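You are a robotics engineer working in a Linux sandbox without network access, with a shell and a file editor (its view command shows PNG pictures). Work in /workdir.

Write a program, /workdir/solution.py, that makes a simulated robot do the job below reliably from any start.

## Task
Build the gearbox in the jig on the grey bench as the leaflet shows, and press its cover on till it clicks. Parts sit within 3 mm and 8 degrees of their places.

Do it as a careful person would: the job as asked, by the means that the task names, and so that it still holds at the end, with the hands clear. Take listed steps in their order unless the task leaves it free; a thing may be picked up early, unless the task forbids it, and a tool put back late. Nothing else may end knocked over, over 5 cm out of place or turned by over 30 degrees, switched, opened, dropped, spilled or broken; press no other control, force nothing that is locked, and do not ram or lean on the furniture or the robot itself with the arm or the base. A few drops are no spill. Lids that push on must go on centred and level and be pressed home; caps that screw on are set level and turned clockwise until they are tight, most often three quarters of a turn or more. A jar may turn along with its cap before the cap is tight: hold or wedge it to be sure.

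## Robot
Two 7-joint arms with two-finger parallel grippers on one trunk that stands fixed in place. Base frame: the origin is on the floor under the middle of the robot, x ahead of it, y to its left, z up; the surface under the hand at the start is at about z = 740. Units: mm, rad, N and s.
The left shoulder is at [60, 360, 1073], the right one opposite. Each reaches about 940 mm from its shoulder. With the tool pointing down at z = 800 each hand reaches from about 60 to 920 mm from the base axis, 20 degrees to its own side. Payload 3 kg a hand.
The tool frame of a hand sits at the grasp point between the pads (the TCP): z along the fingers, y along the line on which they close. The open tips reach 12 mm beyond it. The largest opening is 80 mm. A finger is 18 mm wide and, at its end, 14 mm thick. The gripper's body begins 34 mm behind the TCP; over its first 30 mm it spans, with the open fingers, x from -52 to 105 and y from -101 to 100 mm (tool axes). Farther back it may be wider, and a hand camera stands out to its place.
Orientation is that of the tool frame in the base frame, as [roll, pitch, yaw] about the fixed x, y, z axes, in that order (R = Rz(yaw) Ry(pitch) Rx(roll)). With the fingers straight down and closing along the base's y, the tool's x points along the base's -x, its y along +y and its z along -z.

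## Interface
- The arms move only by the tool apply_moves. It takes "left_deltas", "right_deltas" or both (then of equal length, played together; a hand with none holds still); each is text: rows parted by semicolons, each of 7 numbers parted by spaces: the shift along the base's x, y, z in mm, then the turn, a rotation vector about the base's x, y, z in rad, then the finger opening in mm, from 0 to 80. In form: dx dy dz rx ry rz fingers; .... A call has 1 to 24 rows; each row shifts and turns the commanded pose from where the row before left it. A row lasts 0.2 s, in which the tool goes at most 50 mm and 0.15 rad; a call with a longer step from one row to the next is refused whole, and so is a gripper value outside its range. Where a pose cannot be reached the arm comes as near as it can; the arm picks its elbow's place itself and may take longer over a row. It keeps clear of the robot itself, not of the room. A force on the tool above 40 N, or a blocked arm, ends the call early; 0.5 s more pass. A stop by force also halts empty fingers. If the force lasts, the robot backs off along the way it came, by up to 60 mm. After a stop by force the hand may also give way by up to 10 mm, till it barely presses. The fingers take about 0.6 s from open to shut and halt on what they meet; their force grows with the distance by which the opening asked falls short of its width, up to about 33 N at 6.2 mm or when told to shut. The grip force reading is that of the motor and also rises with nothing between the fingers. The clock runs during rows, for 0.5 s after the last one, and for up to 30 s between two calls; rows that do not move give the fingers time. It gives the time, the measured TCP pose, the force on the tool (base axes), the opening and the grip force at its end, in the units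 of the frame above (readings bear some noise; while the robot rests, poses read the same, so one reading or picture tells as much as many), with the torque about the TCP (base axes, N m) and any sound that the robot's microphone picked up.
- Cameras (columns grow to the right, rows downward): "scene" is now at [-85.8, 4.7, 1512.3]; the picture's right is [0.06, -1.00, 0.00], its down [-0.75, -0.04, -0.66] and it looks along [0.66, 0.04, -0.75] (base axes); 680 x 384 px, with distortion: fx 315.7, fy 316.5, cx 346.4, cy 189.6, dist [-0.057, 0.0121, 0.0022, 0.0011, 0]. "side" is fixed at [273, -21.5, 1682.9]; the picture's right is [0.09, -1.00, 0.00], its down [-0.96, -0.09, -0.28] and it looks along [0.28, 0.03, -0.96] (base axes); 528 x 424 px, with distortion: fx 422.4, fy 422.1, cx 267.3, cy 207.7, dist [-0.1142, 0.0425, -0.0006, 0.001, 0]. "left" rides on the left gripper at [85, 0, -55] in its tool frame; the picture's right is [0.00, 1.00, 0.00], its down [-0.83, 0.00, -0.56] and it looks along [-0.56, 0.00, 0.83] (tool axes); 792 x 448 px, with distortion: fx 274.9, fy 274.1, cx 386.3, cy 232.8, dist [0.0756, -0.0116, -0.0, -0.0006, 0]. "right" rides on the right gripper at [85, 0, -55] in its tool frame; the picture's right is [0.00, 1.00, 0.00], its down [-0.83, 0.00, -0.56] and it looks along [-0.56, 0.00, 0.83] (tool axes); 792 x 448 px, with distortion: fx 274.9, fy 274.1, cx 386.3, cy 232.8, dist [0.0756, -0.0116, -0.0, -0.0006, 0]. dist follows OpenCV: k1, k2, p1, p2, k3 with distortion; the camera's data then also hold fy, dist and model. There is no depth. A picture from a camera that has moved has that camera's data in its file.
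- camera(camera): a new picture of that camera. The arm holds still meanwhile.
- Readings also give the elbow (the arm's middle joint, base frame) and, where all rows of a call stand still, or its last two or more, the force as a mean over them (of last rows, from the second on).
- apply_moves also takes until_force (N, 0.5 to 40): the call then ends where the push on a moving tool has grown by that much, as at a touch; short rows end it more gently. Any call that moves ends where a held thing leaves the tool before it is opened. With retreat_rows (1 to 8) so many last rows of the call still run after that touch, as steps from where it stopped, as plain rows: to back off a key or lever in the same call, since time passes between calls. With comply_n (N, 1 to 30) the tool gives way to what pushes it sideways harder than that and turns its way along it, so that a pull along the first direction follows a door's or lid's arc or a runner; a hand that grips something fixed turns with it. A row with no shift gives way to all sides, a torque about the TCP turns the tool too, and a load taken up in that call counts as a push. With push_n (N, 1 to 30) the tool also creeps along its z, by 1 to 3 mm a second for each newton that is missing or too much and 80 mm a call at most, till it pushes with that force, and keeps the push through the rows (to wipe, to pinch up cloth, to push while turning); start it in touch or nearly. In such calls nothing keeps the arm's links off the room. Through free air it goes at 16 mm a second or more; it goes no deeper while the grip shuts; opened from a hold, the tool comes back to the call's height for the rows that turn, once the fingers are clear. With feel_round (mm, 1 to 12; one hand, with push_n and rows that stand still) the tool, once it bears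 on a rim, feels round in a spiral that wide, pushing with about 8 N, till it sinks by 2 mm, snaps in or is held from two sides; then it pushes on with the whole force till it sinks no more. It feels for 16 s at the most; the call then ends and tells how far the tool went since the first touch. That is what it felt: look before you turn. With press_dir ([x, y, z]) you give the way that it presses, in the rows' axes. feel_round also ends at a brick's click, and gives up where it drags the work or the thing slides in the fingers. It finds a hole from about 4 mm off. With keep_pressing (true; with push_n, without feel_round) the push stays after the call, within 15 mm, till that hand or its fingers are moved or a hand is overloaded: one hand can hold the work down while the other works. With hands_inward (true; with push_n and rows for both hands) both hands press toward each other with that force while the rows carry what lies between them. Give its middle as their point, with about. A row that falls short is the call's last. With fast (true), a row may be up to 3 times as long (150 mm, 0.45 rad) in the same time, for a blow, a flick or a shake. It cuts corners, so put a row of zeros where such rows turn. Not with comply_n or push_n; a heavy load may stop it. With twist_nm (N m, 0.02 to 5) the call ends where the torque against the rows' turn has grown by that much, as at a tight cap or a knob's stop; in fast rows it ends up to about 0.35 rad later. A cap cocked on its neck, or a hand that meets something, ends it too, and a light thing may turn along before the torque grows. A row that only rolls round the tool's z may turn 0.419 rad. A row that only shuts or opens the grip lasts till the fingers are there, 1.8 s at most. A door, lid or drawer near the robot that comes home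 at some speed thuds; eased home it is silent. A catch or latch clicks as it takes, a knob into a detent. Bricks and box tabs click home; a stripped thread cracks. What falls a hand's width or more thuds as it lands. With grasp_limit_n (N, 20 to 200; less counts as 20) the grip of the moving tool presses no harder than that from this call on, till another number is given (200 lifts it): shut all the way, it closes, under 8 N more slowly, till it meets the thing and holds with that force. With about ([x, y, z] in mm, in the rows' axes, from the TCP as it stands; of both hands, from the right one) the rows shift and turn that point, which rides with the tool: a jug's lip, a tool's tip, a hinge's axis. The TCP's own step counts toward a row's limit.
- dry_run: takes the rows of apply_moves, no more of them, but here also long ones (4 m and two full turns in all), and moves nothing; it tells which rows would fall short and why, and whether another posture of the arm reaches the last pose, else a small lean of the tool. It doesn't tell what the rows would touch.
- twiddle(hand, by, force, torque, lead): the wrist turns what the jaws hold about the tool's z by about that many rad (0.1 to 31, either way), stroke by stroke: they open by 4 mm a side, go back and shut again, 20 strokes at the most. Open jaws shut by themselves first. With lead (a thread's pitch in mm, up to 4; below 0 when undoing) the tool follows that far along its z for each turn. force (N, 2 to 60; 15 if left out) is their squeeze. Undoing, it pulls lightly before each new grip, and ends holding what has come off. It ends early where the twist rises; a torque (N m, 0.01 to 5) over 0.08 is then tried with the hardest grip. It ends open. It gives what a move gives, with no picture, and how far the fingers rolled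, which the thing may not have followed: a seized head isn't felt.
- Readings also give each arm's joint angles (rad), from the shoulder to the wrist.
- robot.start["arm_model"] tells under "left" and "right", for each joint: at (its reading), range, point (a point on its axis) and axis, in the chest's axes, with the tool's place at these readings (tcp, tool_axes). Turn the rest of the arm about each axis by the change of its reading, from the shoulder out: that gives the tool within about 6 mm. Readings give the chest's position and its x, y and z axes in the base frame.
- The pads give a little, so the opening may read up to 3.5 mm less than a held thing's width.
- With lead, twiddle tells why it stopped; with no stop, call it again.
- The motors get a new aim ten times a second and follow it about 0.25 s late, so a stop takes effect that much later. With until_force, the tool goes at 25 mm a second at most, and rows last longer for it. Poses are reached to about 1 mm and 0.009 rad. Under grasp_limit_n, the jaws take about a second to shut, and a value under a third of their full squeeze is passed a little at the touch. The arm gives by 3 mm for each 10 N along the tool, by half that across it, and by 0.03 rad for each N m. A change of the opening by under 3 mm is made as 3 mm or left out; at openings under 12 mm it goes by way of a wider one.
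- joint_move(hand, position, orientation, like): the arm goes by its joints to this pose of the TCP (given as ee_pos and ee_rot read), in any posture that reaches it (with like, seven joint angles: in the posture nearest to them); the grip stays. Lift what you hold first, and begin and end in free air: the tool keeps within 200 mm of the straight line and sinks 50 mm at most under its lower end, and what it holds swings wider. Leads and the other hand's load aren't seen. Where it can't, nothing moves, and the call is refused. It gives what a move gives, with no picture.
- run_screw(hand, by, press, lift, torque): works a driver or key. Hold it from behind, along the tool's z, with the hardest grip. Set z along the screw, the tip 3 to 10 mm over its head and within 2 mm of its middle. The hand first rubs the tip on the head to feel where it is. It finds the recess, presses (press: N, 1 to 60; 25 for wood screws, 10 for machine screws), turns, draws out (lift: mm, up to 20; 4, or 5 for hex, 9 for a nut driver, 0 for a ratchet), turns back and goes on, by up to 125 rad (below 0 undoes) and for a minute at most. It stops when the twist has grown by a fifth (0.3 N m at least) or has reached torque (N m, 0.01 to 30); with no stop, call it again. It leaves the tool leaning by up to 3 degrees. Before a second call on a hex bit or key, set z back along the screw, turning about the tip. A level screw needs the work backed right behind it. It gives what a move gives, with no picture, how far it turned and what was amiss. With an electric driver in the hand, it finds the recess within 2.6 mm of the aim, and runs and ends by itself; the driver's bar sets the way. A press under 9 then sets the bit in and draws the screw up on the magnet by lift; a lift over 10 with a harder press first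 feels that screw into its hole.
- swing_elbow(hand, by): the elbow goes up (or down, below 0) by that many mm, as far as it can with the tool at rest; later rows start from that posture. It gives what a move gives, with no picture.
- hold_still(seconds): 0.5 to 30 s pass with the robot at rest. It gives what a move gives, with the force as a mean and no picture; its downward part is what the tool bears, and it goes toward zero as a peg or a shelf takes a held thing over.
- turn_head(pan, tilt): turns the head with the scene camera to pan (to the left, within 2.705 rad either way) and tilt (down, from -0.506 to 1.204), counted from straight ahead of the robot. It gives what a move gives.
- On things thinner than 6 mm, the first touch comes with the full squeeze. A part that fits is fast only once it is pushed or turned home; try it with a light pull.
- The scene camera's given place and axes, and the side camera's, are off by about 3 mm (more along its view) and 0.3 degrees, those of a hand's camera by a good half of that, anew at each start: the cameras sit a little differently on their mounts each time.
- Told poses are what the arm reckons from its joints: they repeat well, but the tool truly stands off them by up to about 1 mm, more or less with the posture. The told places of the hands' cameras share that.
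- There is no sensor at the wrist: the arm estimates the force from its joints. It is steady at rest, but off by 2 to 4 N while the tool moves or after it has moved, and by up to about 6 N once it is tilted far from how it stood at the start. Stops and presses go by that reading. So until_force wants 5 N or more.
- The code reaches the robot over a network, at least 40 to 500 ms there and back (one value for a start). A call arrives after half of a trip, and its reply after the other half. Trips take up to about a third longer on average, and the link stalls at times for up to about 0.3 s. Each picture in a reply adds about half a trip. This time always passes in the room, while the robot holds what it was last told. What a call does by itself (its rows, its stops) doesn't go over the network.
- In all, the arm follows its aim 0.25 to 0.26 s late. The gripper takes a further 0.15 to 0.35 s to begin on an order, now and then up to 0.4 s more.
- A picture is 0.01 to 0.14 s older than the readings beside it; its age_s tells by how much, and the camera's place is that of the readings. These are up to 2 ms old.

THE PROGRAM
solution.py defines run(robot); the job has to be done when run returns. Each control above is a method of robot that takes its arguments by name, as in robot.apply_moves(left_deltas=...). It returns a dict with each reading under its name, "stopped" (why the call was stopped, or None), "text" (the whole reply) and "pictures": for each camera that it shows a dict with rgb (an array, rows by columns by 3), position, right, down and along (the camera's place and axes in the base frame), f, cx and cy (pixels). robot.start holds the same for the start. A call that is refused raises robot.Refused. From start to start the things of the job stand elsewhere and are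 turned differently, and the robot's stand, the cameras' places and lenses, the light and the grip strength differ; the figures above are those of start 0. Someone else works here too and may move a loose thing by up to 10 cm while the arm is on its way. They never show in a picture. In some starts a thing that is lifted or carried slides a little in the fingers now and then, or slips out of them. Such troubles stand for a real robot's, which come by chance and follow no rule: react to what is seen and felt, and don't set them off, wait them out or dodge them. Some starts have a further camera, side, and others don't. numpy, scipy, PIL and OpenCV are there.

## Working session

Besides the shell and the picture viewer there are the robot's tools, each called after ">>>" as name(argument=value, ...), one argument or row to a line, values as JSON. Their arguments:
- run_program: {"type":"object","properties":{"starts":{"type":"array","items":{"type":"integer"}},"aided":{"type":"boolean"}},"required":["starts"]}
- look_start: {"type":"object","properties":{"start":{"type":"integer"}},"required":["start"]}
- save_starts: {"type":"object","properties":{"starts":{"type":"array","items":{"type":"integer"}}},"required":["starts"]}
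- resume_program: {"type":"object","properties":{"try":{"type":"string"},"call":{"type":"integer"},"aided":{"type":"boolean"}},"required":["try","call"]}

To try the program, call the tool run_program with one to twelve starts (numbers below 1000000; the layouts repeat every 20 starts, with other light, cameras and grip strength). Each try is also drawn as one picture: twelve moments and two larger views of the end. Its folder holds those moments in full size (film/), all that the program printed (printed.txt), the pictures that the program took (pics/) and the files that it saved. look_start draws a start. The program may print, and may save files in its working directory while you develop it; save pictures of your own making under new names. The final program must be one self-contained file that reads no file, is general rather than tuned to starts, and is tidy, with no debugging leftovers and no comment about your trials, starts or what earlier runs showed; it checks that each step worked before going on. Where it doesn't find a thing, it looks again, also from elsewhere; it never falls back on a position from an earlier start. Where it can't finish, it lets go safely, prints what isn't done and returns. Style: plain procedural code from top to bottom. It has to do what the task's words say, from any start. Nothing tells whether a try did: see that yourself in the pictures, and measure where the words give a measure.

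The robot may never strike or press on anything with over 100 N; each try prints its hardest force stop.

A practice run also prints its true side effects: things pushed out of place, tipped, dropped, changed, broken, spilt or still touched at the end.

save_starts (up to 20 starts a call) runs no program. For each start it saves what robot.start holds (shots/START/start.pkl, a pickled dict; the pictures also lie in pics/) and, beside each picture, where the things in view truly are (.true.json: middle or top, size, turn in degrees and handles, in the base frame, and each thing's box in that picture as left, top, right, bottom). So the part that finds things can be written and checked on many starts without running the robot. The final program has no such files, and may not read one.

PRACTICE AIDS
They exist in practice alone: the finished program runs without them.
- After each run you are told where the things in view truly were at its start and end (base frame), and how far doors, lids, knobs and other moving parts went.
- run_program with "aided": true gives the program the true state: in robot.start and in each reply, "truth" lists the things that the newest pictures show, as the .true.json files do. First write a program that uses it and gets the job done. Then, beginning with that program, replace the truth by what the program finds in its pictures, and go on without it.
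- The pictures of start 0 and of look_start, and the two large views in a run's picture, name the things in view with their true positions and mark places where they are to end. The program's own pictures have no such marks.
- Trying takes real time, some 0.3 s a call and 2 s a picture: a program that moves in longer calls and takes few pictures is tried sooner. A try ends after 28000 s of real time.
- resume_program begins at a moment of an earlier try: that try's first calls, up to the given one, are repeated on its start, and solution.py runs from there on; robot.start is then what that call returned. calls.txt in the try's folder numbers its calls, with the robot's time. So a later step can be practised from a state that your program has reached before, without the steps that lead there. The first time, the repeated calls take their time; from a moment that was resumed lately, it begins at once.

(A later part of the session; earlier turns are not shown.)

```bash
cd /workdir; cat dev/plan.py
```

```text
# ---------------------------------------------------------------- room for the hand

state = {}


SHOULDERS = {"left": np.array([60.0, 360.0, 1073.0]), "right": np.array([60.0, -360.0, 1073.0])}

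# Boxes round the gripper's body, its camera and the wrist in the tool's axes, each with the distance that it is to keep.
BODY = [((-31, 31), (-70, 70), (-105, -34), 5), ((-22, 22), (-101, 101), (-105, -34), 5),
        ((-53, -28), (-18, 18), (-78, -42), 5), ((31, 110), (-22, 22), (-80, -45), 5),
        ((-50, 50), (-50, 50), (-270, -105), 8)]


@lru_cache
def hand_boxes(narrow, wide):
    """Middles, half sizes and margins of the hand's boxes, the fingers' first, as they sweep between two openings."""
    finger = [((-9.2, 9.2), (narrow / 2, wide / 2 + 14), (-6, TIP), 0),
              ((-11, 11), (narrow / 2 + 4, wide / 2 + 28), (-34, -6), 1.5)]
    boxes = [(xs, side * np.array(ys), zs, margin) for xs, ys, zs, margin in finger for side in (1, -1)] + BODY
    spans = np.array([box[:3] for box in boxes], float)
    return spans.mean(axis=2), np.ptp(spans, axis=2) / 2, np.array([box[3] for box in boxes])


def bottoms(frame, gaps):
    """How low each of the hand's boxes reaches, with its margin."""
    middles, halves, margins = hand_boxes(*gaps)
    return carry(frame, middles)[:, 2] - halves @ np.abs(frame[2, :3]) - margins


def room(frame, gaps, pieces):
    """How many mm (5 at most) the hand has to spare at this pose, with the fingers anywhere between two openings."""
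    middles, halves, margins = hand_boxes(*gaps)
    least, bottom = 5.0, bottoms(frame, gaps).min()
    for piece in [bench_from(state["edge"])] + pieces:
        if least > -3 and piece["corners"][:, 2].max() + least > bottom:
            corners, normals = (piece["corners"] - frame[:3, 3]) @ frame[:3, :3], piece["planes"][:, :3] @ frame[:3, :3]
            if np.min(gaps_along(np.eye(3), corners, middles, halves) - margins) < least:
                axes = np.vstack([np.eye(3), normals, *np.cross(np.eye(3)[:, None], normals)])
                axes = unit(axes[np.linalg.norm(axes, axis=1) > 0.01])
                least = min(least, np.min(gaps_along(axes, corners, middles, halves) - margins))
    return least


def gaps_along(axes, corners, middles, halves):
    """For each box, the widest gap between it and the corners along any of the axes."""
    spans, centres, radii = corners @ axes.T, middles @ axes.T, halves @ np.abs(axes).T
    return (np.maximum(spans.min(axis=0) - centres, centres - spans.max(axis=0)) - radii).max(axis=1)


@lru_cache
def bench_from(edge):
    return block("", (edge, 2000), (-2000, 2000), (0, BENCH))


def bearing(hand, frame):
    return heading(frame[:3, 3] - SHOULDERS[hand])


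def wrist_angle(hand, frame):
    """How far the wrist is turned from the middle of its range at this pose, in degrees."""
    return (heading(frame[:3, 1]) - 90 - bearing(hand, frame) + 45 * np.sign(SHOULDERS[hand][1]) + 180) % 360 - 180


def strain(hand, frame):
    """0 for an easy pose, 1 where the arm's reach or the wrist's range ends."""
    x, y, z = carry(inverse(frame), SHOULDERS[hand])
    stretch = np.hypot(np.hypot(x, y) - 88, z + 207)
    return max(0.0, (stretch - 640) / 70, (abs(wrist_angle(hand, frame)) - 110) / 42)


def known_things(without=None):
    """The kit, the housing's walls and the parts where they were last seen."""
    pieces = placed(KIT + WALLS, state["housing"]) if "housing" in state else []
    for name, frame in state["parts"].items():
        if name != without:
            pieces += placed(MODELS[name], frame)
    return pieces


def obstacles(without=None):
    housing = placed(HOUSING, state["housing"]) if "housing" in state else []
    return state["leaflets"] + state["clutter"] + housing + known_things(without)


# ---------------------------------------------------------------- choosing a grip

def either_way(*angles):
    return [0] + [sign * angle for angle in angles for sign in (1, -1)]


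def grips(sites, width, tips, pitches=(0,), rolls=(0,), spins=(0,), slants=(0,), skews=(0,), slides=(0,),
          aside=0, seats=False, cost=0):
    """A family of grips on a part, as frames of the tool in the part's axes.

    The fingers close along a site's y, and tips is where their ends lie from it. Pitches and rolls lean the tool on
    the part for good. Spins about a gear's axle count only while it takes the part, and so do slants, skews and
    slides, which the pads undo as they close. The fingers come down so far aside, along x, where they would graze
    the part. Only the grips that hold the part true to its axes are used to seat it.
    """
    found = []
    for site, tip, pitch, roll, twirl, slant, skew, slide, flip in product(
            sites, tips, pitches, rolls, spins, slants, skews, slides, (0, 180)):
        base = site @ turn("y", pitch) @ turn("x", roll)
        misfit = turn("y", twirl) @ turn("x", slant) @ turn("z", skew) @ shift(y=slide)
        tail = shift(*tip) @ shift(z=TIP) @ turn("z", flip) @ DOWN
        lean = abs(pitch) / 12 * seats + abs(roll) / 6 + abs(twirl) / 24 + (abs(slant) + abs(skew)) / 4 + abs(slide)
        found.append({"take": base @ misfit @ tail, "held": base @ tail, "aside": aside if flip else -aside,
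                      "seats": seats, "width": width, "span": width + 2 * abs(slide), "cost": cost + lean})
    return found


def gear_grips(middle, thickness, offset, heights, wheel, diameter):
    """Pinches on a gear's faces at these heights over its axle, grips across its wheel, and pinches on its axle."""
    pinches = [grips([shift(y=middle)], thickness, [(offset, 0, height)], spins=either_way(12, 24),
                     slants=either_way(7, 14, 20), seats=True, cost=cost) for height, cost in zip(heights, (0, 4))]
    across = [shift(y=wheel) @ ENDWISE]
    ends = [turn("x", side) @ shift(z=10) @ turn("z", twirl) for side in (90, -90) for twirl in range(0, 180, 30)]
    return (sum(pinches, []) + grips(across, diameter, [(0, 0, -2)], ANY_PITCH, cost=2)
            + grips(across, diameter, [(x, 0, -0.7) for x in either_way(6)], ANY_PITCH, cost=8)
            + grips(ends, 1.5, [(x, 0, -2) for x in either_way(6.5)], cost=14)
            + grips(across, diameter, [(0, 0, -2)], ANY_PITCH[::2], skews=either_way(8, 16, 24),
                    slides=either_way(1.5, 3, 4.5), cost=16))


ENDWISE = turn("z", 90)
ANY_PITCH = range(-180, 180, 6)
END_TIPS = [(0, 0, -2), (6, 0, -1.5), (-6, 0, -1.5)]
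GRIPS = {
    "motor": grips([shift(-2)], 20, [(0, 0, -2)], either_way(6), seats=True)
    + grips([shift(-2), shift(3), shift(-7)], 20, [(0, 0, -2), (0, 0, -0.7)], either_way(6, 12), seats=True, cost=2)
    + grips([shift(-2), shift(3), shift(-7)], 20, [(0, 0, -2), (0, 0, -0.7)], either_way(12, 24), either_way(12, 20))
    + grips([shift(-2), shift(3), shift(-7)], 20, [(0, 0, -2), (0, 0, -0.7)], ANY_PITCH, cost=3)
    + grips([shift(-2)], 19, [(0, 0, 1.5), (0, 0, 3.5)], either_way(12, 24), either_way(6, 12, 20), cost=12)
    + grips([shift(0.5) @ ENDWISE], 31, [(0, 0, -3.5), (6, 0, -2), (-6, 0, -2)], range(-180, 180, 12), cost=8)
    + grips([shift(0.5) @ ENDWISE], 31, [(0, 0, -3.5)], either_way(12, 24), cost=6),
    "crown gear": gear_grips(5.1, 2.2, 2, (4.0, 4.8), 5.1, 13.8),
    "spur gear": gear_grips(-3.55, 2.3, 4.5, (2.7,), -3.55, 9.8),
    "cam gear": gear_grips(-1.5, 12.2, 2, (1.9,), -6.35, 11.7),
    "plunger": grips([shift(2)], 7.5, [(0, 0, -0.5)], either_way(6, 12, 24), slants=either_way(10), seats=True)
    + grips([ENDWISE], 30, END_TIPS + [(x, 0, -0.3) for x in either_way(3, 6)], ANY_PITCH, cost=2),
    "lever": grips([shift(2)], 6.4, [(0, 0, 0)], either_way(6, 12, 24), slants=either_way(10), seats=True)
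    + grips([shift(5) @ ENDWISE], 27.1, END_TIPS, ANY_PITCH, cost=2)
    + sum((grips([shift(18.6, 0, 7.9) @ turn("y", -25) @ turn("z", skew) @ shift(-14.3) @ ENDWISE for skew in either_way(3, 6)],
                 28.6, [(side * (9.2 - depth), 0, -depth) for side in (1, -1)], range(-150, 151, 3), cost=26 - 14 * depth)
           for depth in (0.3, 0.8, 1.3)), [])
    + grips([shift(-2, 0, -2.9) @ turn("x", side) for side in (90, -90)], 13, [(0, 0, -2), (5, 0, -2), (-5, 0, -2)],
            either_way(6, 12, 24), cost=2),
    "cover": grips([shift(-3, 0, 1.5), shift(-20, 0, 1.5)], 24, [(0, 0, 0), (0, 0, 2)], either_way(6),
                   slants=either_way(6, 12), seats=True)
    + grips([shift(-18.85, 7.7, 5) @ ENDWISE], 72.1, [(11.4, 0, -3.5)], range(-45, 1, 9), aside=3, cost=4)
    + grips([shift(-18.85, -7.7, 5) @ ENDWISE], 72.1, [(-11.4, 0, -3.5)], range(0, 46, 9), aside=-3, cost=4),
}
# How far above its seat each part is let go at the least and at the most, in mm.
DROPS = {"motor": (6.2, 6.2), "crown gear": (4, 6.5), "spur gear": (4, 6.5), "cam gear": (4, 6.5), "plunger": (6, 9.5),
         "lever": (3, 7), "cover": (2.3, 4)}


def tightness(spare):
    """The cost of having only so many mm to spare."""
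    return 2 * max(0.0, 2 - spare) + 6 * max(0.0, 1 - spare) if spare > 0.1 else np.inf


def way_to_take(frame, hold, pieces):
    """The cost of coming to this pose with the fingers well open or only just open, and their openings shut and open."""
    ways = []
    for play in (3.5, 6):
        gaps = hold["width"], hold["span"] + play
        spare = room(frame, gaps, pieces)
        if spare < 0.1:
            return min(ways + [(np.inf, gaps)])
        ways.append((6 - play + tightness(min(spare, room(frame @ shift(z=-12), gaps, pieces))), gaps))
    return min(ways)


def hand_cost(hand, frame):
    """The cost of the arm's strain at this pose, and of the failures that it has had there."""
    load = strain(hand, frame)
    doubt = sum(cost for other, pose, cost in state["doubts"]
                if other == hand and np.all(np.abs(frame - pose)[:3] < [0.15, 0.15, 0.15, 8]))
    return 10 * load ** 2 + doubt if load < 1 else np.inf


def free_spots(name):
    """Two places with room all round for the part and the fingers: one near the jig, one by the bench's front edge."""
    size, pieces, spots = np.ptp(corners_of(MODELS[name]), axis=0).max(), obstacles(name), []
    for xs in (np.arange(state["edge"] + 130, 620, 10), [state["edge"] + 65]):
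        grid = np.stack(np.meshgrid(xs, np.arange(-250, 251, 10), [BENCH + 2]), -1).reshape(-1, 3)
        clear = np.minimum(distances(grid, pieces), size / 2 + 70)
        spots.append(grid[np.argmax(clear - 0.05 * np.linalg.norm(grid - state["housing"][:3, 3], axis=1)), :2])
    return spots


TIPPY = ("motor", "plunger", "lever")
HALFWAY = 50


@lru_cache
def rests(name):
    """The poses in which the part may be let go over the bench, each with its cost.

    A part that lies upside down is turned over by way of a costly halfway pose.
    """
    rolls = either_way(4, 8, 16, 24)
    ways = [(roll, 0, abs(roll) / 2) for roll in rolls]
    if name == "lever":
        ways = [(roll, 25, abs(roll) / 2) for roll in either_way(3, 6)]
    if name in ("lever", "plunger"):
        ways += [(side + roll, 0, HALFWAY + abs(roll) / 2) for side in (90, -90) for roll in rolls]
    if name == "motor":
        ways += [(0, -lean, lean / 2) for lean in (12, 24, 36)]
        ways += [(0, -90 - lean, HALFWAY + abs(lean) / 2) for lean in either_way(5, 10, 15)]
    frames = [(turn("y", pitch) @ turn("x", roll), cost) for roll, pitch, cost in ways]
    return [(shift(z=BENCH + 0.5 - lowest(MODELS[name], frame)) @ frame, cost) for frame, cost in frames]


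def way_to_lay(name, hand, hold, spots, budget):
    """The cost of the best pose of the tool from which the part comes to lie free and well turned, and that pose.

    At the spot by the bench's edge only the fingers are over the bench, so the hand can lean further.
    """
    pieces, best = obstacles(name), (budget, None)
    seat_yaw = heading((state["housing"] @ SEATS[name])[:3, 0])
    for (spot, boxes, extra), (rest, cost) in product(zip(spots, (None, 4), (0, 8)), rests(name)):
        fall = max(0.0, BENCH + 0.9 - bottoms(rest @ hold["held"], hold["gaps"])[:boxes].min())
        for yaw in either_way(30, 60, 90, 120, 150) + [180]:
            total = cost + extra + fall + abs(yaw) / 45
            if fall > (4.5 if name in TIPPY and cost < HALFWAY else 12) or total >= best[0]:
                break
            frame = shift(*spot, fall) @ turn("z", seat_yaw + yaw) @ rest @ hold["held"]
            total += hand_cost(hand, frame)
            wrist_clear = frame[2, 2] < -0.64 or carry(frame, (0, 0, -120))[0] < state["edge"]
            if total < best[0] and wrist_clear and room(frame, hold["gaps"], pieces) > 0.4:
                best = total, frame
    return best


def sideways_aim(name):
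    """How far beside its seat a part is let go. The cam gear's wheel has to pass close beside the spur gear's."""
    if name == "cam gear" and "spur gear" in state["parts"]:
        return np.clip(difference(state["housing"] @ SEATS["spur gear"], state["parts"]["spur gear"])[1] - 0.3, -0.6, 0)
    return 0.15 if name == "spur gear" else 0.0


def way_to_seat(name, hand, hold):
    """The cost of the lowest pose of the tool from which the part can drop into its seat, and that pose."""
    pieces, (least, most) = obstacles(name), DROPS[name]
    for drop in np.arange(least, most + 0.1, 0.5):
        frame = state["housing"] @ shift(0, sideways_aim(name), drop) @ SEATS[name] @ hold["held"]
        if hand_cost(hand, frame) < np.inf and room(frame, hold["gaps"], pieces) > 0.9:
            return hand_cost(hand, frame) + drop - least, frame
    return np.inf, None


def surroundings(name):
    """The obstacles round the part. A gear in the rack tells best where the rack's posts are."""
    errors = state["parts"][name][:3, 3] - carry(state["housing"], RACK_SLOTS)
    error = errors[np.argmin(np.linalg.norm(errors, axis=1))]
    return placed(obstacles(name), shift(*error * (np.linalg.norm(error) < 3)))


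def choose(name, preferred, may_seat):
    """The best plan for bringing the part to its seat, or else to a free spot from which that can be done."""
    frame, pieces, spots = state["parts"][name], surroundings(name), free_spots(name)
    best = {"cost": np.inf}
    for seats, hold in product((True, False) if may_seat else (False,), sorted(GRIPS[name], key=lambda hold: hold["cost"])):
        take = frame @ hold["take"]
        cost = hold["cost"] + (0 if seats else 15) + 4 * (1 + take[2, 2])
        if cost >= best["cost"] or take[2, 2] > -0.6 or (seats and not hold["seats"]):
            continue
        extra, gaps = way_to_take(take, hold, pieces)
        cost, hold = cost + extra, dict(hold, gaps=gaps)
        for hand in SHOULDERS:
            so_far = cost + hand_cost(hand, take) + (hand != preferred)
            if so_far < best["cost"]:
                rest, put = (way_to_seat(name, hand, hold) if seats
                             else way_to_lay(name, hand, hold, spots, best["cost"] - so_far))
                if put is not None and so_far + rest < best["cost"]:
                    best = dict(hold, cost=so_far + rest, hand=hand, take=take, put=put, seats=seats)
    return best if best["cost"] < np.inf else None


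def choose_nudge(name):
    """The hand, and the start and end of the stroke of its shut fingers, that best move the part into the open.

    The fingers push from behind, or drag the part by its top where there is no room behind it.
    """
    points, pieces, best = carry(state["parts"][name], corners_of(MODELS[name])), obstacles(name), (np.inf, None)
    top, behind_jig = points[:, 2].max(), points[:, 0].mean() - state["housing"][0, 3]
    for course, depth in product(range(0, 360, 15), (1.3, 2, 3.5, 5.5)):
        way = turn("z", course)[:3, 0]
        clear = [np.min(distances(points + far * way, pieces)) for far in (3, 10, 25)]
        caught = points[points[:, 2] > top - depth]
        leads = (0, 6, 8.5) if depth < 2 else (np.min((caught - caught.mean(axis=0)) @ way) - 11.5,)
        for hand, flip, aside, lead in product(SHOULDERS, (0, 180), (0, 9, -9), leads):
            start, end = (shift(*caught.mean(axis=0)[:2], top - depth + TIP) @ turn("z", course)
                          @ shift(lead + far, aside) @ turn("z", flip) @ DOWN for far in (0, 28))
            cost = (hand_cost(hand, start) - min(clear[-1], 20) / 2 - 2 * depth + (abs(aside) + max(lead, 0)) / 5
                    + max(0.0, behind_jig / 2 + 12 * way[0]) + 30 * (min(clear) < -1.5))
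            if cost < best[0] and min(room(start + share * (end - start), (0, 0), pieces) for share in (0, 0.5, 1)) > 0.6:
                best = cost, (hand, start, end)
    return best[1]
```

```bash
cd /workdir; cat dev/find.py dev/motion.py
```

```text
# ---------------------------------------------------------------- finding things

# Lowest and highest brightness, red over green, blue over green and saturation, counted against the bench's grey.
COLOUR_RANGES = {"blue": ((0.2, 0, 1.3, 0), (2, 0.9, 99, 1)), "green": ((0.2, 0, 0, 0), (2, 0.72, 0.85, 1)),
                 "yellow": ((0.3, 1.1, 0, 0), (2, 1.55, 0.5, 1)), "orange": ((0.3, 1.7, 0, 0), (2, 99, 0.8, 1)),
                 "white": ((1.25, 0.9, 0.9, 0), (9, 1.1, 1.1, 1)), "black": ((0, 0.8, 0.8, 0), (0.52, 1.2, 1.25, 1)),
                 "any": ((0.2, 0, 0, 0.35), (2, 99, 99, 1))}

# The ways in which each part may lie, as turns about its x and y.
POSTURES = {"motor": [(0, 0), (0, -90), (0, 22), (0, -22), (45, 0), (-45, 0), (90, 0)],
            "crown gear": [(20.5, 0), (0, 0), (-58, 0)],
            "spur gear": [(0, 0), (-18.5, 0), (38, 0)],
            "cam gear": [(0, 0), (-11, 0), (65, 0)],
            "plunger": [(0, 0), (84, 0), (-84, 0), (117, 0), (-117, 0), (180, 0)],
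            "lever": [(0, 25), (0, 0), (0, 50), (55, 15), (-55, 15), (90, 0), (-90, 0), (180, -15)],
            "cover": [(0, 0), (30, 0), (-30, 0)]}

WORK_MIDDLE, WORK_REACH = np.array([580, 0]), np.array([310, 450])


def colour_marks(view, colour, known):
    """2 on pixels of this colour, 0 on those that the fingers or known things of this colour cover, else 1."""
    light = view["rgb"] / np.median(view["rgb"], axis=(0, 1)) + 1e-3
    traits = np.dstack([light.mean(axis=2), light[..., 0] / light[..., 1], light[..., 2] / light[..., 1],
                        np.ptp(light, axis=2) / light.max(axis=2)])
    marks = 1 + cv2.inRange(traits, *COLOUR_RANGES[colour]) // 255
    for piece in view["blockers"] + [piece for piece in known if colour in (piece["colour"], "any")]:
        ring = cv2.convexHull(project(view, piece["corners"]).round().astype(np.int32))
        cv2.fillConvexPoly(marks, ring, 0)
        cv2.polylines(marks, [ring], True, 0, 5)
    return marks


def blobs(colour, views, middle, reach, step, known):
    """Clouds of points just above the bench that have this colour in most views that show them."""
    lines = [np.arange(-half, half, step) + centre for centre, half in zip(middle, reach)]
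    grid = np.stack(np.meshgrid(*lines, np.arange(BENCH + 2, RIM + 6, 3), indexing="ij"), -1).astype(np.float32)
    flat = grid.reshape(len(grid), -1, 3)
    seen, votes = np.zeros((2, *flat.shape[:2]), np.uint8)
    for view in views:
        marks = cv2.dilate(colour_marks(view, colour, known), np.ones((3, 3), np.uint8))
        found = cv2.remap(marks, project(view, flat).astype(np.float32), None, cv2.INTER_NEAREST)
        seen += found > 0
        votes += found > 1
    labels, _ = ndimage.label(((votes >= 2) & (votes >= 0.7 * seen)).reshape(grid.shape[:3]), np.ones((3, 3, 3)))
    return [grid[box][labels[box] == index + 1].astype(float) for index, box in enumerate(ndimage.find_objects(labels))]


def long_axis(cloud):
    return np.linalg.eigh(np.cov(cloud[:, :2].T, bias=True))[1][:, -1]


def best_views(views, point, count):
    """The nearest views that show the point."""
    eyes = [view["camera"][:3, 3] for view in views]
    showing = [(np.linalg.norm(point - eye), index) for index, (view, eye) in enumerate(zip(views, eyes))
               if in_picture(view, project(view, point), 15) and first_hits(view["blockers"], eye, [point - eye])[0] < 0]
    return [views[index] for _, index in sorted(showing)[:count]]


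def find_leaflets(head_view, views):
    """The frames of the two leaflets: where a bright sheet of their size best stands out from the bench."""
    rim = [(0, y, 5) for y in np.linspace(-195, 195, 14)] + [(x, y, 5 + 2 * x) for y in (-210, 210) for x in (10, 20, 30)]
    inward = np.array([(2.7, 0, 5.4)] * 14 + [(0, 6, 0)] * 3 + [(0, -6, 0)] * 3)
    feet = np.stack(np.meshgrid(np.arange(600, 1050, 5), np.arange(-950, 700, 8), [BENCH]), -1).reshape(-1, 1, 3)
    yaws, scores = np.arange(-24, 25, 2), []
    for yaw in yaws:
        inner, outer = (sample(colour_map(head_view, "paper"), project(head_view, feet + carry(turn("z", yaw), rim + step)))
                        for step in (inward, -inward))
        scores.append(np.clip(inner - outer, -10, 25).mean(axis=1) * (outer.min(axis=1) > 0))
    scores, frames = np.array(scores), []
    for _ in range(2):
        which, where = np.unravel_index(np.argmax(scores), scores.shape)
        guess = shift(*feet[where, 0]) @ turn("z", yaws[which])
        if scores.max() > 10:
            frames.append(fit(LEAFLET, guess, [head_view] + views, (10, 10, 0.1, 0.1, 0.1, 3), (5, 3, 2), spacing=8)[0])
        scores[:, np.abs(feet[:, 0, 1] - guess[1, 3]) < 400] = 0
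    return frames


def find_bench_edge(head_view):
    """The x of the bench's front edge: the first place, coming from the jig, where the picture turns dark."""
    xs = np.arange(470, 100, -2)
    grid = np.stack(np.meshgrid(xs, np.arange(-150, 151, 10), [BENCH]), -1)[:, :, 0]
    light = np.median(sample(colour_map(head_view, "white"), project(head_view, grid)), axis=0)
    return xs[np.argmax(np.r_[light[:-1] < 0.7 * np.median(light[:20]), True])]


def find_kit(views):
    """The frame of the jig with its holders, and how well it fits."""
    results = [(None, 0.0)]
    for cloud in blobs("orange", views, WORK_MIDDLE, WORK_REACH, 3, []):
        middle, along = cloud.mean(axis=0), long_axis(cloud)
        lengths = (cloud[:, :2] - middle[:2]) @ along
        if 90 < np.ptp(lengths) < 150:
            for way in (along, -along):
                guess = shift(*middle[:2] + along * (lengths.min() + lengths.max()) / 2, RIM) @ turn("z", heading(way))
                results.append(fit(KIT + HOUSING, guess, views, (9, 9, 0.1, 0.1, 0.1, 5), (10, 8, 5, 3, 2), spacing=5))
    return max(results, key=lambda result: result[1])


def find_clutter(views, known):
    """Upright prisms round the other colourful things on the bench."""
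    clouds = [cloud for cloud in blobs("any", views, WORK_MIDDLE, WORK_REACH + 100, 4, known)
              if len(cloud) > 50 and np.median(distances(cloud, known)) > 20]
    return [solid("", np.vstack([cloud * [1, 1, 0] + [x, y, z] for x, y in product((-2, 2), repeat=2)
                                 for z in (BENCH, BENCH + 38)])) for cloud in clouds]


def shows_tabs(view, frame):
    """Whether the motor's two brass tabs stand out from its blue cap on the top side of this frame."""
    grid = np.stack(np.meshgrid([-14.2, -13.5, -12.8], np.arange(-5.5, 5.6, 0.5), [7.6]), -1)[:, :, 0]
    red, _, blue = sample(view["rgb"].astype(np.float32), project(view, carry(frame, grid))).T
    brass = (red - blue) / (red + blue + 1)
    return np.max(np.minimum(brass[:, :6].max(axis=1), brass[:, -6:].max(axis=1)) - brass[:, 9:14].mean(axis=1)) > 0.2


def shading_misfit(model, frame, view, middle):
    """How much of the light and shade in a strip round middle is not explained by the faces of the model at frame."""
    along, across = (grid.reshape(-1, 1) for grid in np.meshgrid(np.arange(-18, 18, 0.4), np.arange(-6, 6, 0.4)))
    eye = view["camera"][:3, 3]
    points = middle[:3, 3] + along * middle[:3, 0] + across * unit(np.cross(middle[:3, 3] - eye, middle[:3, 0]))
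    light = sample(colour_map(view, "white"), project(view, points[None]))[0]
    which, normals = first_hits(placed(model, frame), eye, points - eye)
    beside = which[:, None] < 0
    terms = np.hstack([~beside, normals, np.maximum(normals[:, 2:], 0), beside, beside * along, beside * across])
    return np.std(light - terms @ np.linalg.lstsq(terms, light, rcond=None)[0]) / (np.std(light) + 1e-6)


def filling(model, frame, view):
    """The share of points inside the model at which the view has the model's colour."""
    points = np.vstack([(piece["corners"].mean(axis=0) * (1 - share) + piece["corners"] * share)
                        for piece in model for share in (0.25, 0.5, 0.75)])
    pixels = project(view, carry(frame, points)).astype(np.float32)
    return np.mean(cv2.remap(colour_marks(view, model[0]["colour"], []), pixels[None], None, cv2.INTER_NEAREST) == 2)


def completed(name, frame, share, views, around):
    """Settles what a part's outline tells little about. Returns the frame and how well it fits.

    A gear's x is set level, the motor's z goes by its tabs, the plunger is tried in each way that it can rest, and
    the lever has to be dark all over, unlike a shadow's edge.
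    """
    model = MODELS[name]
    if "gear" in name:
        return frame @ spin([0, np.arctan2(frame[2, 0], frame[2, 2]), 0]), share
    if name == "motor":
        sights = unit(np.array([view["camera"][:3, 3] - frame[:3, 3] for view in views]))
        facing = max(frame, frame @ turn("x", 180), key=lambda side: np.max(sights @ side[:3, 2]))
        return facing if any(shows_tabs(view, facing) for view in views) else facing @ turn("x", 180), share
    if name == "plunger":
        level = frame @ spin([-np.arctan2(frame[2, 1], frame[2, 2]), 0, 0])
        results = [fit(model, level @ turn("z", yaw) @ turn("x", roll), views, (2, 2, 2, 0.02, 4, 4), (3, 2), around, 0.4)
                   for yaw in (0, 180) for roll, _ in POSTURES[name]]
        cradled = frame[2, 3] > BENCH + 10
        return max(results, key=lambda result: result[1] + 0.06 * (cradled and result[0][2, 2] > 0.9)
                   - np.mean([shading_misfit(model, result[0], view, frame) for view in views]))
    if name == "lever":
        share *= min(1.0, np.mean([filling(model, frame, view) for view in views]) / 0.4)
    return frame, share


def possible(model, frame, around):
    """Whether a part could lie like this, without being sunk into the bench or into other things."""
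    sunk = distances(carry(frame, corners_of(model)), around) < -1.5
    return lowest(model, frame) > BENCH - 4 and sunk.mean() < 0.1


def lies_flat(name, middle, around):
    """The motor, whose grey outline tells little on the bench, can only rest on a flat face where nothing props it up."""
    return name == "motor" and distances(middle, around) > 17


def pose_in(name, cloud, views, around):
    """The part's pose that best explains a cloud of its colour, and how well it does."""
    model = MODELS[name]
    coloured = corners_of([piece for piece in model if piece["colour"] == model[0]["colour"]])
    centre, middle = ((points.min(axis=0) + points.max(axis=0)) / 2 for points in (coloured, cloud))
    views = best_views(views, middle, 3)
    if len(views) < 2:
        return None, 0.0
    wide = 4 * views[0]["f"] / np.linalg.norm(middle - views[0]["camera"][:3, 3])
    tilt = 0.3 if lies_flat(name, middle, around) else 8
    rough = []
    for roll, pitch in POSTURES[name][:2 if tilt < 1 else None]:
        for yaw in heading(long_axis(cloud)) + np.arange(0, 360, 180 if name == "cover" else 30):
            guess = shift(*middle) @ turn("z", yaw) @ turn("y", pitch) @ turn("x", roll) @ shift(*-centre)
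            height = lowest(model, guess) - BENCH
            for sink in (0, height) if 2 < abs(height) < 12 else (0,):
                rough.append(fit(model, shift(z=-sink) @ guess, views, (5, 5, 5, tilt, tilt, 20),
                                 (wide, wide, wide / 2, 3), around, 1.5))
    rough.sort(key=lambda result: -result[1])
    results = [fit(model, frame, views, (3, 3, 3, tilt, tilt, 10), (4, 3, 2, 2), around) for frame, _ in rough[:5]]
    results = [result for result in results if possible(model, result[0], around)]
    return completed(name, *max(results, key=lambda result: result[1]), views, around) if results else (None, 0.0)


def find_part(name, views, middle, reach, known):
    """The poses, best first, at which the views may show the part within reach of middle, each with how well it fits."""
    model = MODELS[name]
    size = np.ptp(corners_of(model), axis=0).max()
    step = 1.0 if max(reach) < 100 else 2.0
    results = []
    for cloud in blobs(model[0]["colour"], views, middle, reach, step, known):
        extent = np.ptp(cloud[:, :2], axis=0).max()
        if len(cloud) * step ** 2 > 60 and size / 4 < extent < 1.2 * size + 16:
            results.append(pose_in(name, cloud, views, known))
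    return sorted((result for result in results if result[1] > 0), key=lambda result: -result[1])


# ---------------------------------------------------------------- moving

PARKING = {"left": (400, 500, 1000), "right": (330, -600, 950)}


def tool(hand):
    frame = shift(*state["readings"][hand + "_ee_pos"])
    frame[:3, :3] = Rotation.from_euler("xyz", state["readings"][hand + "_ee_rot"]).as_matrix()
    return frame


def opening(hand):
    return state["readings"][hand + "_finger_gap"]


def gaps_of(hand):
    return (round(opening(hand)),) * 2


def push_on(hand):
    return np.linalg.norm(state["readings"][hand + "_wrist_force"])


def holding(hand, width):
    return state["readings"][hand + "_finger_force"] > 5 and max(0.5, width - 3.7) < opening(hand) < width + 1


def upright(x, y, z, yaw=0.0):
    return shift(x, y, z) @ turn("z", yaw) @ DOWN


def steps(start, end, pace):
    """The straight way from start to end in equal steps: their count, and the shift and turn of each."""
    travel = end[:3, 3] - start[:3, 3]
    twist = Rotation.from_matrix(end[:3, :3] @ start[:3, :3].T).as_rotvec()
    count = int(max(1, np.ceil(np.linalg.norm(travel) / pace), np.ceil(np.linalg.norm(twist) / 0.14)))
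    return count, travel / count, twist / count


def deltas(hand, rows):
    return {hand + "_deltas": "; ".join(" ".join("%.5f" % value for value in row) for row in rows)}


def play(hand, rows, **options):
    for first in range(0, len(rows), 24):
        state["readings"] = state["robot"].apply_moves(**deltas(hand, rows[first:first + 24]), **options)
        state["sounds"] += str(state["readings"].get("heard") or "")
        if state["readings"]["stopped"]:
            return False
    return True


def go(hand, *frames, pace=40.0, **options):
    """Moves through the frames in straight lines. Returns whether the hand got there unhindered."""
    rows, start, gap = [], state["aim"][hand], state["gap"][hand]
    if np.any(np.abs(difference(start, tool(hand))) > [1.5] * 3 + [0.015] * 3):
        start = tool(hand)
    for frame in frames:
        count, travel, twist = steps(start, frame, pace)
        rows += [[*travel, *twist, gap]] * count + [[0] * 6 + [gap]]
        start = frame
    arrived = play(hand, rows, **options) and np.all(np.abs(difference(start, tool(hand))) < [4] * 3 + [0.04] * 3)
    state["aim"][hand] = start if arrived else tool(hand)
    return arrived


def grip(hand, gap):
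    state["gap"][hand] = gap
    play(hand, [[0] * 6 + [gap]] * 2)
    return opening(hand)


def settle(hand, held, goal, within):
    """Brings held (a frame in the tool's axes) to goal, to within so many mm along the goal's axes.

    The joints move in small steps, so slightly different aims are tried till one lands well.
    """
    bias = np.zeros(6)
    for attempt in range(40):
        dither = state["random"].uniform(-1, 1, 6) * [0.2, 0.2, 0.2, 0.005, 0.005, 0.005] * (attempt > 0)
        if not go(hand, nudged(goal, bias + dither) @ inverse(held), pace=8) or push_on(hand) > 10:
            return False
        error = difference(goal, tool(hand) @ held)
        if np.all(np.abs(error[:3]) <= np.array(within) * (1 + attempt / np.array([25, 25, 10]))):
            return True
        bias = np.clip(bias - error / (attempt + 3), *np.outer([-1, 1], [1.5, 1.5, 0.7] + [0.015] * 3))
    return False


def swing(hand, start, end):
    """Frames on the way from start to end, such that the wrist turns within its range and a leaning tool is righted."""
    first, last = wrist_angle(hand, start), wrist_angle(hand, end)
    far = abs(last - first + bearing(hand, end) - bearing(hand, start)) > 100
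    frames = []
    for share in np.linspace(0, 1, 4)[[start[2, 2] > -0.87, far, far, end[2, 2] > -0.87]]:
        frame = shift(*(start[:3, 3] + share * (end[:3, 3] - start[:3, 3]))) @ DOWN
        frames.append(frame @ turn("z", wrist_angle(hand, frame) - first - share * (last - first)))
    return frames + [end]


def way_room(hand, frames, pieces):
    """The least room that the hand has on its way through the frames."""
    least, start = 5.0, tool(hand)
    for frame in frames:
        count, travel, twist = steps(start, frame, 20)
        for k in range(1, count + 1):
            between = spin(k * twist) @ start
            between[:3, 3] = start[:3, 3] + k * travel
            least = min(least, room(between, gaps_of(hand), pieces))
        start = frame
    return least


def travel(hand, goal, without=None):
    """Goes to goal over the things on the bench, drawing back from tall ones where it has to."""
    start, pieces, ways = tool(hand), obstacles(without), []
    for back, height in ((0, 800), (0, 840), (50, 840), (100, 860), (170, 880)):
        up, over = (shift(z=max(0.0, height - frame[2, 3])) @ frame for frame in (start, goal))
        frames = [up, shift(-back) @ up] + swing(hand, shift(-back) @ up, shift(-back) @ over) + [over, goal]
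        frames = [frame for frame, last in zip(frames, [start] + frames) if np.abs(frame - last).max() > 1e-6]
        ways.append((way_room(hand, frames, pieces), frames))
        if ways[-1][0] >= min(5.0, room(goal, gaps_of(hand), pieces)) - 0.5:
            break
    least, frames = max(ways, key=lambda way: way[0])
    return least > -2 and go(hand, *frames)


def in_reach(hand, goal):
    rows, start = [], tool(hand)
    for frame in swing(hand, start, shift(z=50) @ goal) + [goal]:
        count, travel, twist = steps(start, frame, 40)
        rows.append([*count * travel, *count * twist, state["gap"][hand]])
        start = frame
    return "short" not in state["robot"].dry_run(**deltas(hand, rows))["text"]


def park(hand):
    """Takes the hand aside. An arm that has wound itself up gets its first posture back there."""
    joints = hand + "_joint angles"
    home = state["robot"].start[joints]
    if travel(hand, upright(*PARKING[hand])) and abs(state["readings"][joints][2] - home[2]) < 1.2:
        return
    go(hand, shift(z=max(0.0, 900 - tool(hand)[2, 3])) @ tool(hand))
    with suppress(state["robot"].Refused):
        state["readings"] = state["robot"].joint_move(
            hand=hand, position=list(PARKING[hand]), orientation=[np.pi, 0, np.pi], like=list(home))
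        state["aim"][hand] = tool(hand)


def use(hand):
    """Clears the work area of the other hand."""
    state["hand"] = hand
    for other, place in PARKING.items():
        if other != hand and np.linalg.norm(tool(other)[:3, 3] - place) > 10:
            park(other)


# ---------------------------------------------------------------- looking

def take_picture(camera):
    return state["robot"].camera(camera=camera)["pictures"][camera]


def look(hand):
    return make_view(take_picture(hand), tool(hand) @ state["mount"][hand], placed(fingers(opening(hand)), tool(hand)))


def look_from_head(pan, tilt):
    state["readings"] = state["robot"].turn_head(pan=pan, tilt=tilt)
    picture = take_picture("scene")
    camera = shift(*picture["position"])
    camera[:3, :3] = np.transpose([picture["right"], picture["down"], picture["along"]])
    return make_view(picture, camera)


def calibrate(hand):
    shots = []
    for gap in (25, 80):
        grip(hand, gap)
        shots.append((take_picture(hand), opening(hand)))
    state["mount"][hand], share = fit_mount(shots)
    return share


def survey(x, offset):
    """Pictures of the whole work area from both hands."""
    views = []
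    for hand, side in (("left", 1), ("right", -1)):
        use(hand)
        grip(hand, 80)
        for frame in [shift(x, side * (y + offset), 890) @ turn("y", 15) @ DOWN for y in (400, 280, 160, 40)] + [
                upright(x - 40, side * 130, 900)]:
            if travel(hand, frame):
                views.append(look(hand))
    return views


def viewpoints(hand, spot, yaw):
    """Three poses from which the hand sees the spot closely, turned as nearly to yaw as there is room for."""
    pieces = obstacles()
    choices = sorted((abs(twist) / 30 + back / 20 + rise / 15, twist, back, rise)
                     for twist in range(-150, 181, 30) for back in range(0, 126, 25) for rise in (0, 25))
    for _, twist, back, rise in choices:
        place = shift(*spot[:2], max(spot[2], BENCH + 12) + 35 + rise) @ turn("z", yaw + twist)
        frames = [place @ shift(x - back, y) @ DOWN for x, y in ((0, -40), (0, 40), (15, 0), (40, 0), (65, 0))]
        usable = list(takewhile(lambda frame: strain(hand, frame) < 1 and room(frame, (80, 80), pieces) > 3, frames))
        if len(usable) > 2:
            return usable[:2] + usable[-1:]
    return []


def look_round(hand, spot, yaw):
    use(hand)
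    grip(hand, 80)
    return [look(hand) for frame in viewpoints(hand, spot, yaw) if travel(hand, frame)]
```

```bash
cd /workdir; cat dev/log.py; cat /tmp/l.sh; cat dev/x0.py; cat /tmp/k.py; cat /tmp/q.py
```

```text
# DEBUG
import pickle, time
np.set_printoptions(precision=1, suppress=True, linewidth=170)
LOG, TR, KEEP = [], {}, []
NAMES = {'motor': 'pinion motor', 'crown gear': 'yellow crown gear', 'spur gear': 'blue spur gear', 'cam gear': 'green cam gear', 'plunger': 'white plunger', 'lever': 'black lever', 'cover': 'labelled cover', 'housing': 'open housing'}
CALLS = [0]
def log(*a):
    with open('log.txt', 'a') as f: print('%4d %4.0f' % (CALLS[0], state['readings']['t']), *a, file=f)
def dd(a, b):
    d = difference(a, b); d[3:] *= 57.3; return d
def take_picture(camera):
    r = state["robot"].camera(camera=camera)
    for t in r.get('truth', []): TR[t['name']] = t
    return r["pictures"][camera]
def tr(name, F=None):
    t = TR.get(NAMES[name])
    if not t: return ''
    return 'T%s y%d t%d' % (np.array(t['centre']) - middle_of(name, F) if F is not None else np.array(t['centre']), t['yaw'], t['tilt'])
def keep(tag, views, name, frame, **k):
    with open('keep.pkl', 'ab') as f:
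        pickle.dump(dict(tag=tag, views=[dict(v, maps={}, rgb=cv2.imencode('.png', v['rgb'])[1]) for v in views], name=name, frame=frame, housing=state['housing'], parts=dict(state['parts']), truth=dict(TR), call=CALLS[0], **k), f)
def descr(F):
    return '%s y%d p%d r%d' % (F[:3, 3], (yaw_of(F) + 180) % 360 - 180, np.degrees(np.arcsin(F[2, 0])), np.degrees(np.arcsin(F[2, 1])))
def note(name, hand, views, found, guess):
    F, s = max(found, key=lambda r: r[1])
    e = dd(state['housing'] @ SEATS[name], F)
    log('look', name, hand, ['%.2f' % r[1] for r in found], 'SEAT %s' % e if np.linalg.norm(e[:3]) < 15 else 'at %s moved %s' % (F[:3, 3], dd(guess, F)), tr(name, F), 'H', state['housing'][:3, 3])
    keep('look', views, name, F, guess=guess)
def note_hand(name, hand, view, frame, seen, share):
    sight = unit(middle_of(name, frame) - view["camera"][:3, 3]); d = middle_of(name, seen) - middle_of(name, frame)
    r = view['camera'][:3, 0]; extra = ''
    H = state['housing']
    if np.linalg.norm(frame[:2, 3] - H[:2, 3]) < 45 and name != 'cover':
        around = placed(JIG, H) + placed(MODELS[name], frame) + [p for n, f in state['parts'].items() for p in placed(MODELS[n], f)]
        H2, s2 = fit(HOUSING, H, [view], (2, 2, .01, .01, .01, 1), around=around, spacing=1)
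        extra = 'Hagain %s %.2f' % (dd(H @ shift(SEATS[name][0, 3]), H2 @ shift(SEATS[name][0, 3]))[[0, 1, 5]], s2)
    log('   hand', np.array([d @ r, d @ np.cross(sight, r), d @ sight]), dd(frame, seen)[3:], '%.2f' % share, 'gap', opening(hand), tr(name, frame), extra)
    keep('hand', [view], name, frame, tool=tool(hand), seen=seen)
def note_plan(name, p):
    if p is None: log('NO PLAN', name)
    else: log('plan', name, p['hand'], 'seat' if p['seats'] else 'RELAY', 'c%.1f' % p['cost'], p['gaps'], 'take', descr(p['take']), 'put', descr(p['put']), 'drop %.1f' % (p['put'] @ inverse(p['held']) - state['housing'] @ SEATS[name])[2, 3])
def note_press(hand, force):
    log('press', force, '%.1f' % (tool(hand)[2, 3] - state['housing'][2, 3] - TIP), state['readings'].get('heard'), state['readings'][hand + '_wrist_force'])
class Spy:
    def __init__(self, robot): self.robot = robot; self.start = robot.start; self.Refused = robot.Refused
    def __getattr__(self, key):
        def call(**k):
            r = getattr(self.robot, key)(**k); CALLS[0] += 1
            if r.get('stopped') or r.get('heard'): log('!!', key, {a: b for a, b in k.items() if 'deltas' not in a}, r.get('stopped'), r.get('heard'))
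            return r
        return call
def wrap(name, show=lambda r: not r):
    f = globals()[name]
    def g(*a, **k):
        r = f(*a, **k)
        if show(r): log('..', name, [x for x in a if isinstance(x, (str, int))], r if np.isscalar(r) or r is None else '')
        return r
    globals()[name] = g
for n in ('travel', 'settle', 'in_reach', 'look_at', 'fit_housing'): wrap(n)
wrap('take', lambda r: r is None); wrap('search', lambda r: True); wrap('nudge', lambda r: True); wrap('calibrate', lambda r: True)
_ready = get_ready
def get_ready():
    r = _ready()
    t = TR.get('gearbox leaflet')
    if t:
        L = shift(*t['centre'][:2], 740) @ turn('z', t['yaw'] + 90) @ shift(-96.5)
        log('leaflet', [carry(inverse(L), p['corners'][[0, 3]])[:, :2].ravel() for p in state['leaflets']])
    log('ready', [n for n in MODELS if n not in state['parts'] or NAMES[n] in TR and np.linalg.norm(np.array(TR[NAMES[n]]['centre']) - middle_of(n, state['parts'][n])) > 5], len(state['clutter']))
    return r
_run = run
def run(robot):
    t0 = time.time()
    _run(Spy(robot))
    T = dict(TR); T.update({t['name']: t for t in state['readings'].get('truth', [])})
    if all(n in T for n in NAMES.values()):
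        H = shift(*T['open housing']['centre']) @ turn('z', T['open housing']['yaw']) @ shift(z=6)
        log('final', *['%s%s' % (n[:3], np.r_[carry(inverse(H), T[NAMES[n]]['centre']) - middle_of(n, SEATS[n]), (T[NAMES[n]]['yaw'] - T['open housing']['yaw'] + 90) % 180 - 90, T[NAMES[n]]['tilt'] * ('gear' not in n)].round().astype(int)) for n in MODELS])
    log('end', round(time.time() - t0))
# usage: l.sh run from to
cat /workdir/runs/$1/log.txt | awk -v a=${2:-0} -v b=${3:-9999} '$1>=a && $1<=b' | grep -v "${4:-   hand}" | sed 's/ H \[.*//; s/; the commanded pose.*//; s/  */ /g; s/\[ /[/g; s/the force on the tool changed by as much as was asked/touch/; s/apply_moves//; s/moved \[[^]]*\]//' | cut -c1-170
def revive(robot, run_, call):
    K = []
    with open(f'/workdir/runs/{run_}/keep.pkl', 'rb') as f:
        while True:
            try: K.append(pickle.load(f))
            except EOFError: break
    k = [k for k in K if k['call'] <= call][-1]
    state.clear()
    state.update(robot=robot, readings=robot.hold_still(seconds=0.5), mount={}, parts=k['parts'], leaflets=[], housing=k['housing'], jig=k['housing'],
                 edge=k['housing'][0, 3] - 365, clutter=[], mistaken=[], doubts=[], measured_by=None, hand="left", sounds="", random=np.random.default_rng(0))
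    state["aim"] = {hand: tool(hand) for hand in SHOULDERS}
    state['gap'] = {hand: 80.0 for hand in SHOULDERS}
    for j in K:
        if j['tag'] == 'hand':
            m = inverse(j['tool']) @ j['views'][0]['camera']
            L = [l for l in open(f'/workdir/runs/{run_}/log.txt') if ' plan ' in l and int(l.split()[0]) <= j['call']][-1]
            state['mount']['left' if ' left ' in L else 'right'] = m
    return k
def trial():
    n = int(open('/tmp/trial.txt').read()); open('/tmp/trial.txt', 'w').write(str(n + 1)); return n
def both_mounts():
    for hand, side in (("left", 1), ("right", -1)):
        if hand not in state['mount']:
            use(hand); travel(hand, upright(400, side * 420, 850)); calibrate(hand); park(hand)
import sys; sys.path.insert(0,'/workdir/dev')
from data import *
ims=[];lab=[]
for a in sys.argv[1:]:
    run,calls=a.split(':'); K=kept(run)
    for c in calls.split(','):
        seat=c.endswith('s'); c=int(c.rstrip('s'))
        for k in K:
            if k['call']==c:
                n=k['name']; F=k['housing']@SEATS[n] if seat else k['frame']; e=140 if n=='cover' else 50
                for v in k['views']:
                    ims.append(over(v,MODELS[n],F,e,e*.8,300/e,around=known_of(k),right=v['camera'][:3,0])); lab.append(f'{c} {n}')
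sheet(ims,5 if len(ims)%3 else 3 if len(ims)<10 else 6,labels=lab)
import sys; sys.path.insert(0,'/workdir/dev')
from data import *
import time
exec(open('/workdir/dev/find.py').read())
exec(open('/workdir/dev/plan.py').read())
np.set_printoptions(precision=1,suppress=True,linewidth=200)
def descr(F): return '%s yaw %d tilt %d/%d'%(F[:3,3],heading(F[:3,1])-90,np.degrees(np.arcsin(F[2,0])),np.degrees(np.arcsin(F[2,1])))
for a in sys.argv[1:]:
    run,c=a.split(':'); k=[k for k in kept(run) if k['call']==int(c)][-1]; n=k['name']; H=k['housing']
    L=placed(LEAFLET,leaf(k['truth'])@shift(-3)) if 'gearbox leaflet' in k['truth'] else []
    state.update(housing=H,edge=H[0,3]-368,doubts=[],clutter=[],leaflets=L,parts=dict(k['parts'])); state['parts'][n]=k['frame']
    t0=time.time(); p=choose(n,None,True); t1=time.time()
    print(a,n,'%.1fs'%(t1-t0),p and ('%.1f'%p['cost'],p['gaps'],descr(p['take']),'room %.1f'%room(p['take'],p['gaps'],obstacles(n)), (p['take']@shift(p['aside']))[:3,3]))
    s=choose_nudge(n); print('   nudge %.1fs'%(time.time()-t1),s and (descr(s[1]),(s[2]-s[1])[:2,3]), 'part',k['frame'][:3,3])
```

```bash
cd /workdir; sh /tmp/l.sh 070_start103 150 290 xxx; echo ------; sh /tmp/l.sh 070_start104 90 200 xxx
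```

```text
 152 218 look spur gear right ['1.03'] at [675.2 97.7 760.5]  T[-0.2 -0.7 -0.5] y-90 t0
 154 218 plan spur gear right seat c10.0 (2.3, 8.3) take [670.6 93.3 774.9] y88 p0 r-3 put [712.4 -114.5 777.4] y89 p0 r0 drop 4.5
 157 223 hand [0.2 0. -1.6] [-0. -0. 0.1] 0.99 gap 7.4 T[-0.2 -0.7 -0.5] y-90 t0 
 162 228 hand [0. 0. 0.] [-0. 0. 0.] 0.00 gap 1.1 T[0. -0.6 -0.4] y-91 t2 
 165 233 hand [0. 0. 0.] [0. -0. 0.] 0.00 gap 1.1 T[0.2 -0.5 -1.1] y-90 t2 Hagain [0.5 -0. -0.2] 0.84
 188 259 look spur gear right ['1.01'] SEAT [-0. -0.6 0.2 0.4 -0.2 0. ] T[-0.1 -0.2 -0.3] y-90 t22
 197 269 look cam gear right ['0.94'] at [675.2 13.6 760.2]  T[-0.2 -0.6 -0.2] y-90 t0
 199 269 plan cam gear right RELAY c17.3 (11.7, 17.7) take [668.9 13.6 770.2] y0 p0 r0 put [597.7 -120. 756.3] y0 p0 r0 drop -11.8
 202 274 hand [-0. -0.2 0.1] [0. 0. -0.] 0.61 gap 18.1 T[-0.2 -0.6 -0.2] y-90 t0 
 216 288 hand [-0.1 -0. -0. ] [0. 0. 0.] 0.24 gap 10.4 T[-0.2 -0.6 -0.2] y-90 t1 
 237 315 look cam gear right ['0.93'] at [604.4 -120.2 745.1]  T[-0.4 0.2 -0.1] y-90 t15
 239 315 plan cam gear right seat c0.1 (12.2, 18.2) take [605.6 -122.1 759. ] y92 p0 r10 put [713.7 -120.6 776.1] y90 p0 r0 drop 4.0
 242 320 hand [-0. 0.2 -0.3] [-0.1 -0. 0. ] 0.96 gap 18.5 T[-0.4 0.2 -0.1] y-90 t15 
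 251 329 hand [0.2 0.3 0.2] [-0.1 -0. -0. ] 0.43 gap 11.5 T[-0.4 0.1 -0. ] y-91 t20 
 253 331 !!  {} stopped in row 7 (right hand): the held thing left the tool
 253 333 .. travel ['right', 'cam gear'] False
 264 344 look cam gear right ['0.63', '0.94'] SEAT [0.4 0.6 -1.3 -43.5 -2.9 6.6] T[-0.3 -1.2 -0. ] y-111 t54
 264 344 NO PLAN cam gear
 268 358 !!  {'until_force': 8} stopped in row 6 (right hand): touch
 269 362 .. nudge ['cam gear'] True
 278 371 look cam gear right ['1.01'] SEAT [0.9 0.4 -1.1 -43.5 1.6 -4.6] T[-0.2 -0.2 -0.2] y-114 t49
 278 371 NO PLAN cam gear
 283 385 !!  {'until_force': 8} stopped in row 5 (right hand): touch
 284 388 .. nudge ['cam gear'] True
------
 90 159 hand [-0. 0.2 2.5] [-0.1 -0. 0.1] 0.97 gap 18.8 T[-0.6 1.4 -0.1] y-90 t1 Hagain [0.5 0.1 0. ] 0.91
 92 160 !!  {'until_force': 5} stopped in row 6 (left hand): touch
 101 174 look motor left ['0.94'] SEAT [-0.2 -0.8 -0.5 0.4 0.5 0.3] T[0.1 1.3 0.2] y-89 t0
 110 188 look crown gear left ['1.01'] at [548.8 -115.2 745. ]  T[0.2 0.2 0. ] y71 t26
 112 188 plan crown gear left RELAY c17.0 (13.8, 19.8) take [543.8 -113.9 756.8] y165 p2 r0 put [559.2 30. 756.5] y0 p24 r0 drop -11.0
 115 193 hand [-0. -0. -0.3] [-0. -0. 0.2] 0.89 gap 20.3 T[0.2 0.2 0. ] y71 t26 
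 123 202 hand [-0.1 0. -0.3] [0. -0. 0.1] 0.93 gap 12.2 T[0.2 0.3 0. ] y71 t26 
 145 239 look crown gear left ['0.98'] at [547.8 28.2 745.2]  T[0.2 0.8 -0.2] y-95 t26
 147 239 plan crown gear left seat c0.3 (2.2, 8.2) take [546.6 26.2 761.9] y-89 p0 r21 put [669.8 45.3 778.3] y-89 p0 r0 drop 4.0
 150 245 hand [0. 0.4 -0.7] [-0.1 0. -0.1] 0.98 gap 8.7 T[0.2 0.8 -0.2] y-95 t26 
 158 254 hand [-0.2 0.4 -1.8] [-0.1 0. 0. ] 0.86 gap 1.2 T[-0.6 0.8 -0. ] y-95 t25 
 161 259 hand [-0. 0.4 -0.8] [-0. 0. -0.] 0.87 gap 1.2 T[-0.5 0.9 -0.4] y-90 t15 Hagain [-0.2 0.2 0.1] 0.91
 177 280 look crown gear left ['0.97'] SEAT [-0.1 -1.5 0.1 -22.7 0.5 -2.6] T[0. 0.7 -0.4] y-87 t25
 179 280 plan crown gear left seat c16.8 (2.2, 8.2) take [668.5 45.1 773.2] y-92 p0 r-2 put [669.7 45.3 779.1] y-89 p0 r0 drop 4.0
 182 285 hand [0.1 -0.3 0.1] [-0. 0. 0.] 0.87 gap 9.0 T[0. 0.7 -0.4] y-87 t25 Hagain [-0.1 0.2 0.1] 0.93
 198 306 .. take ['crown gear'] None
```

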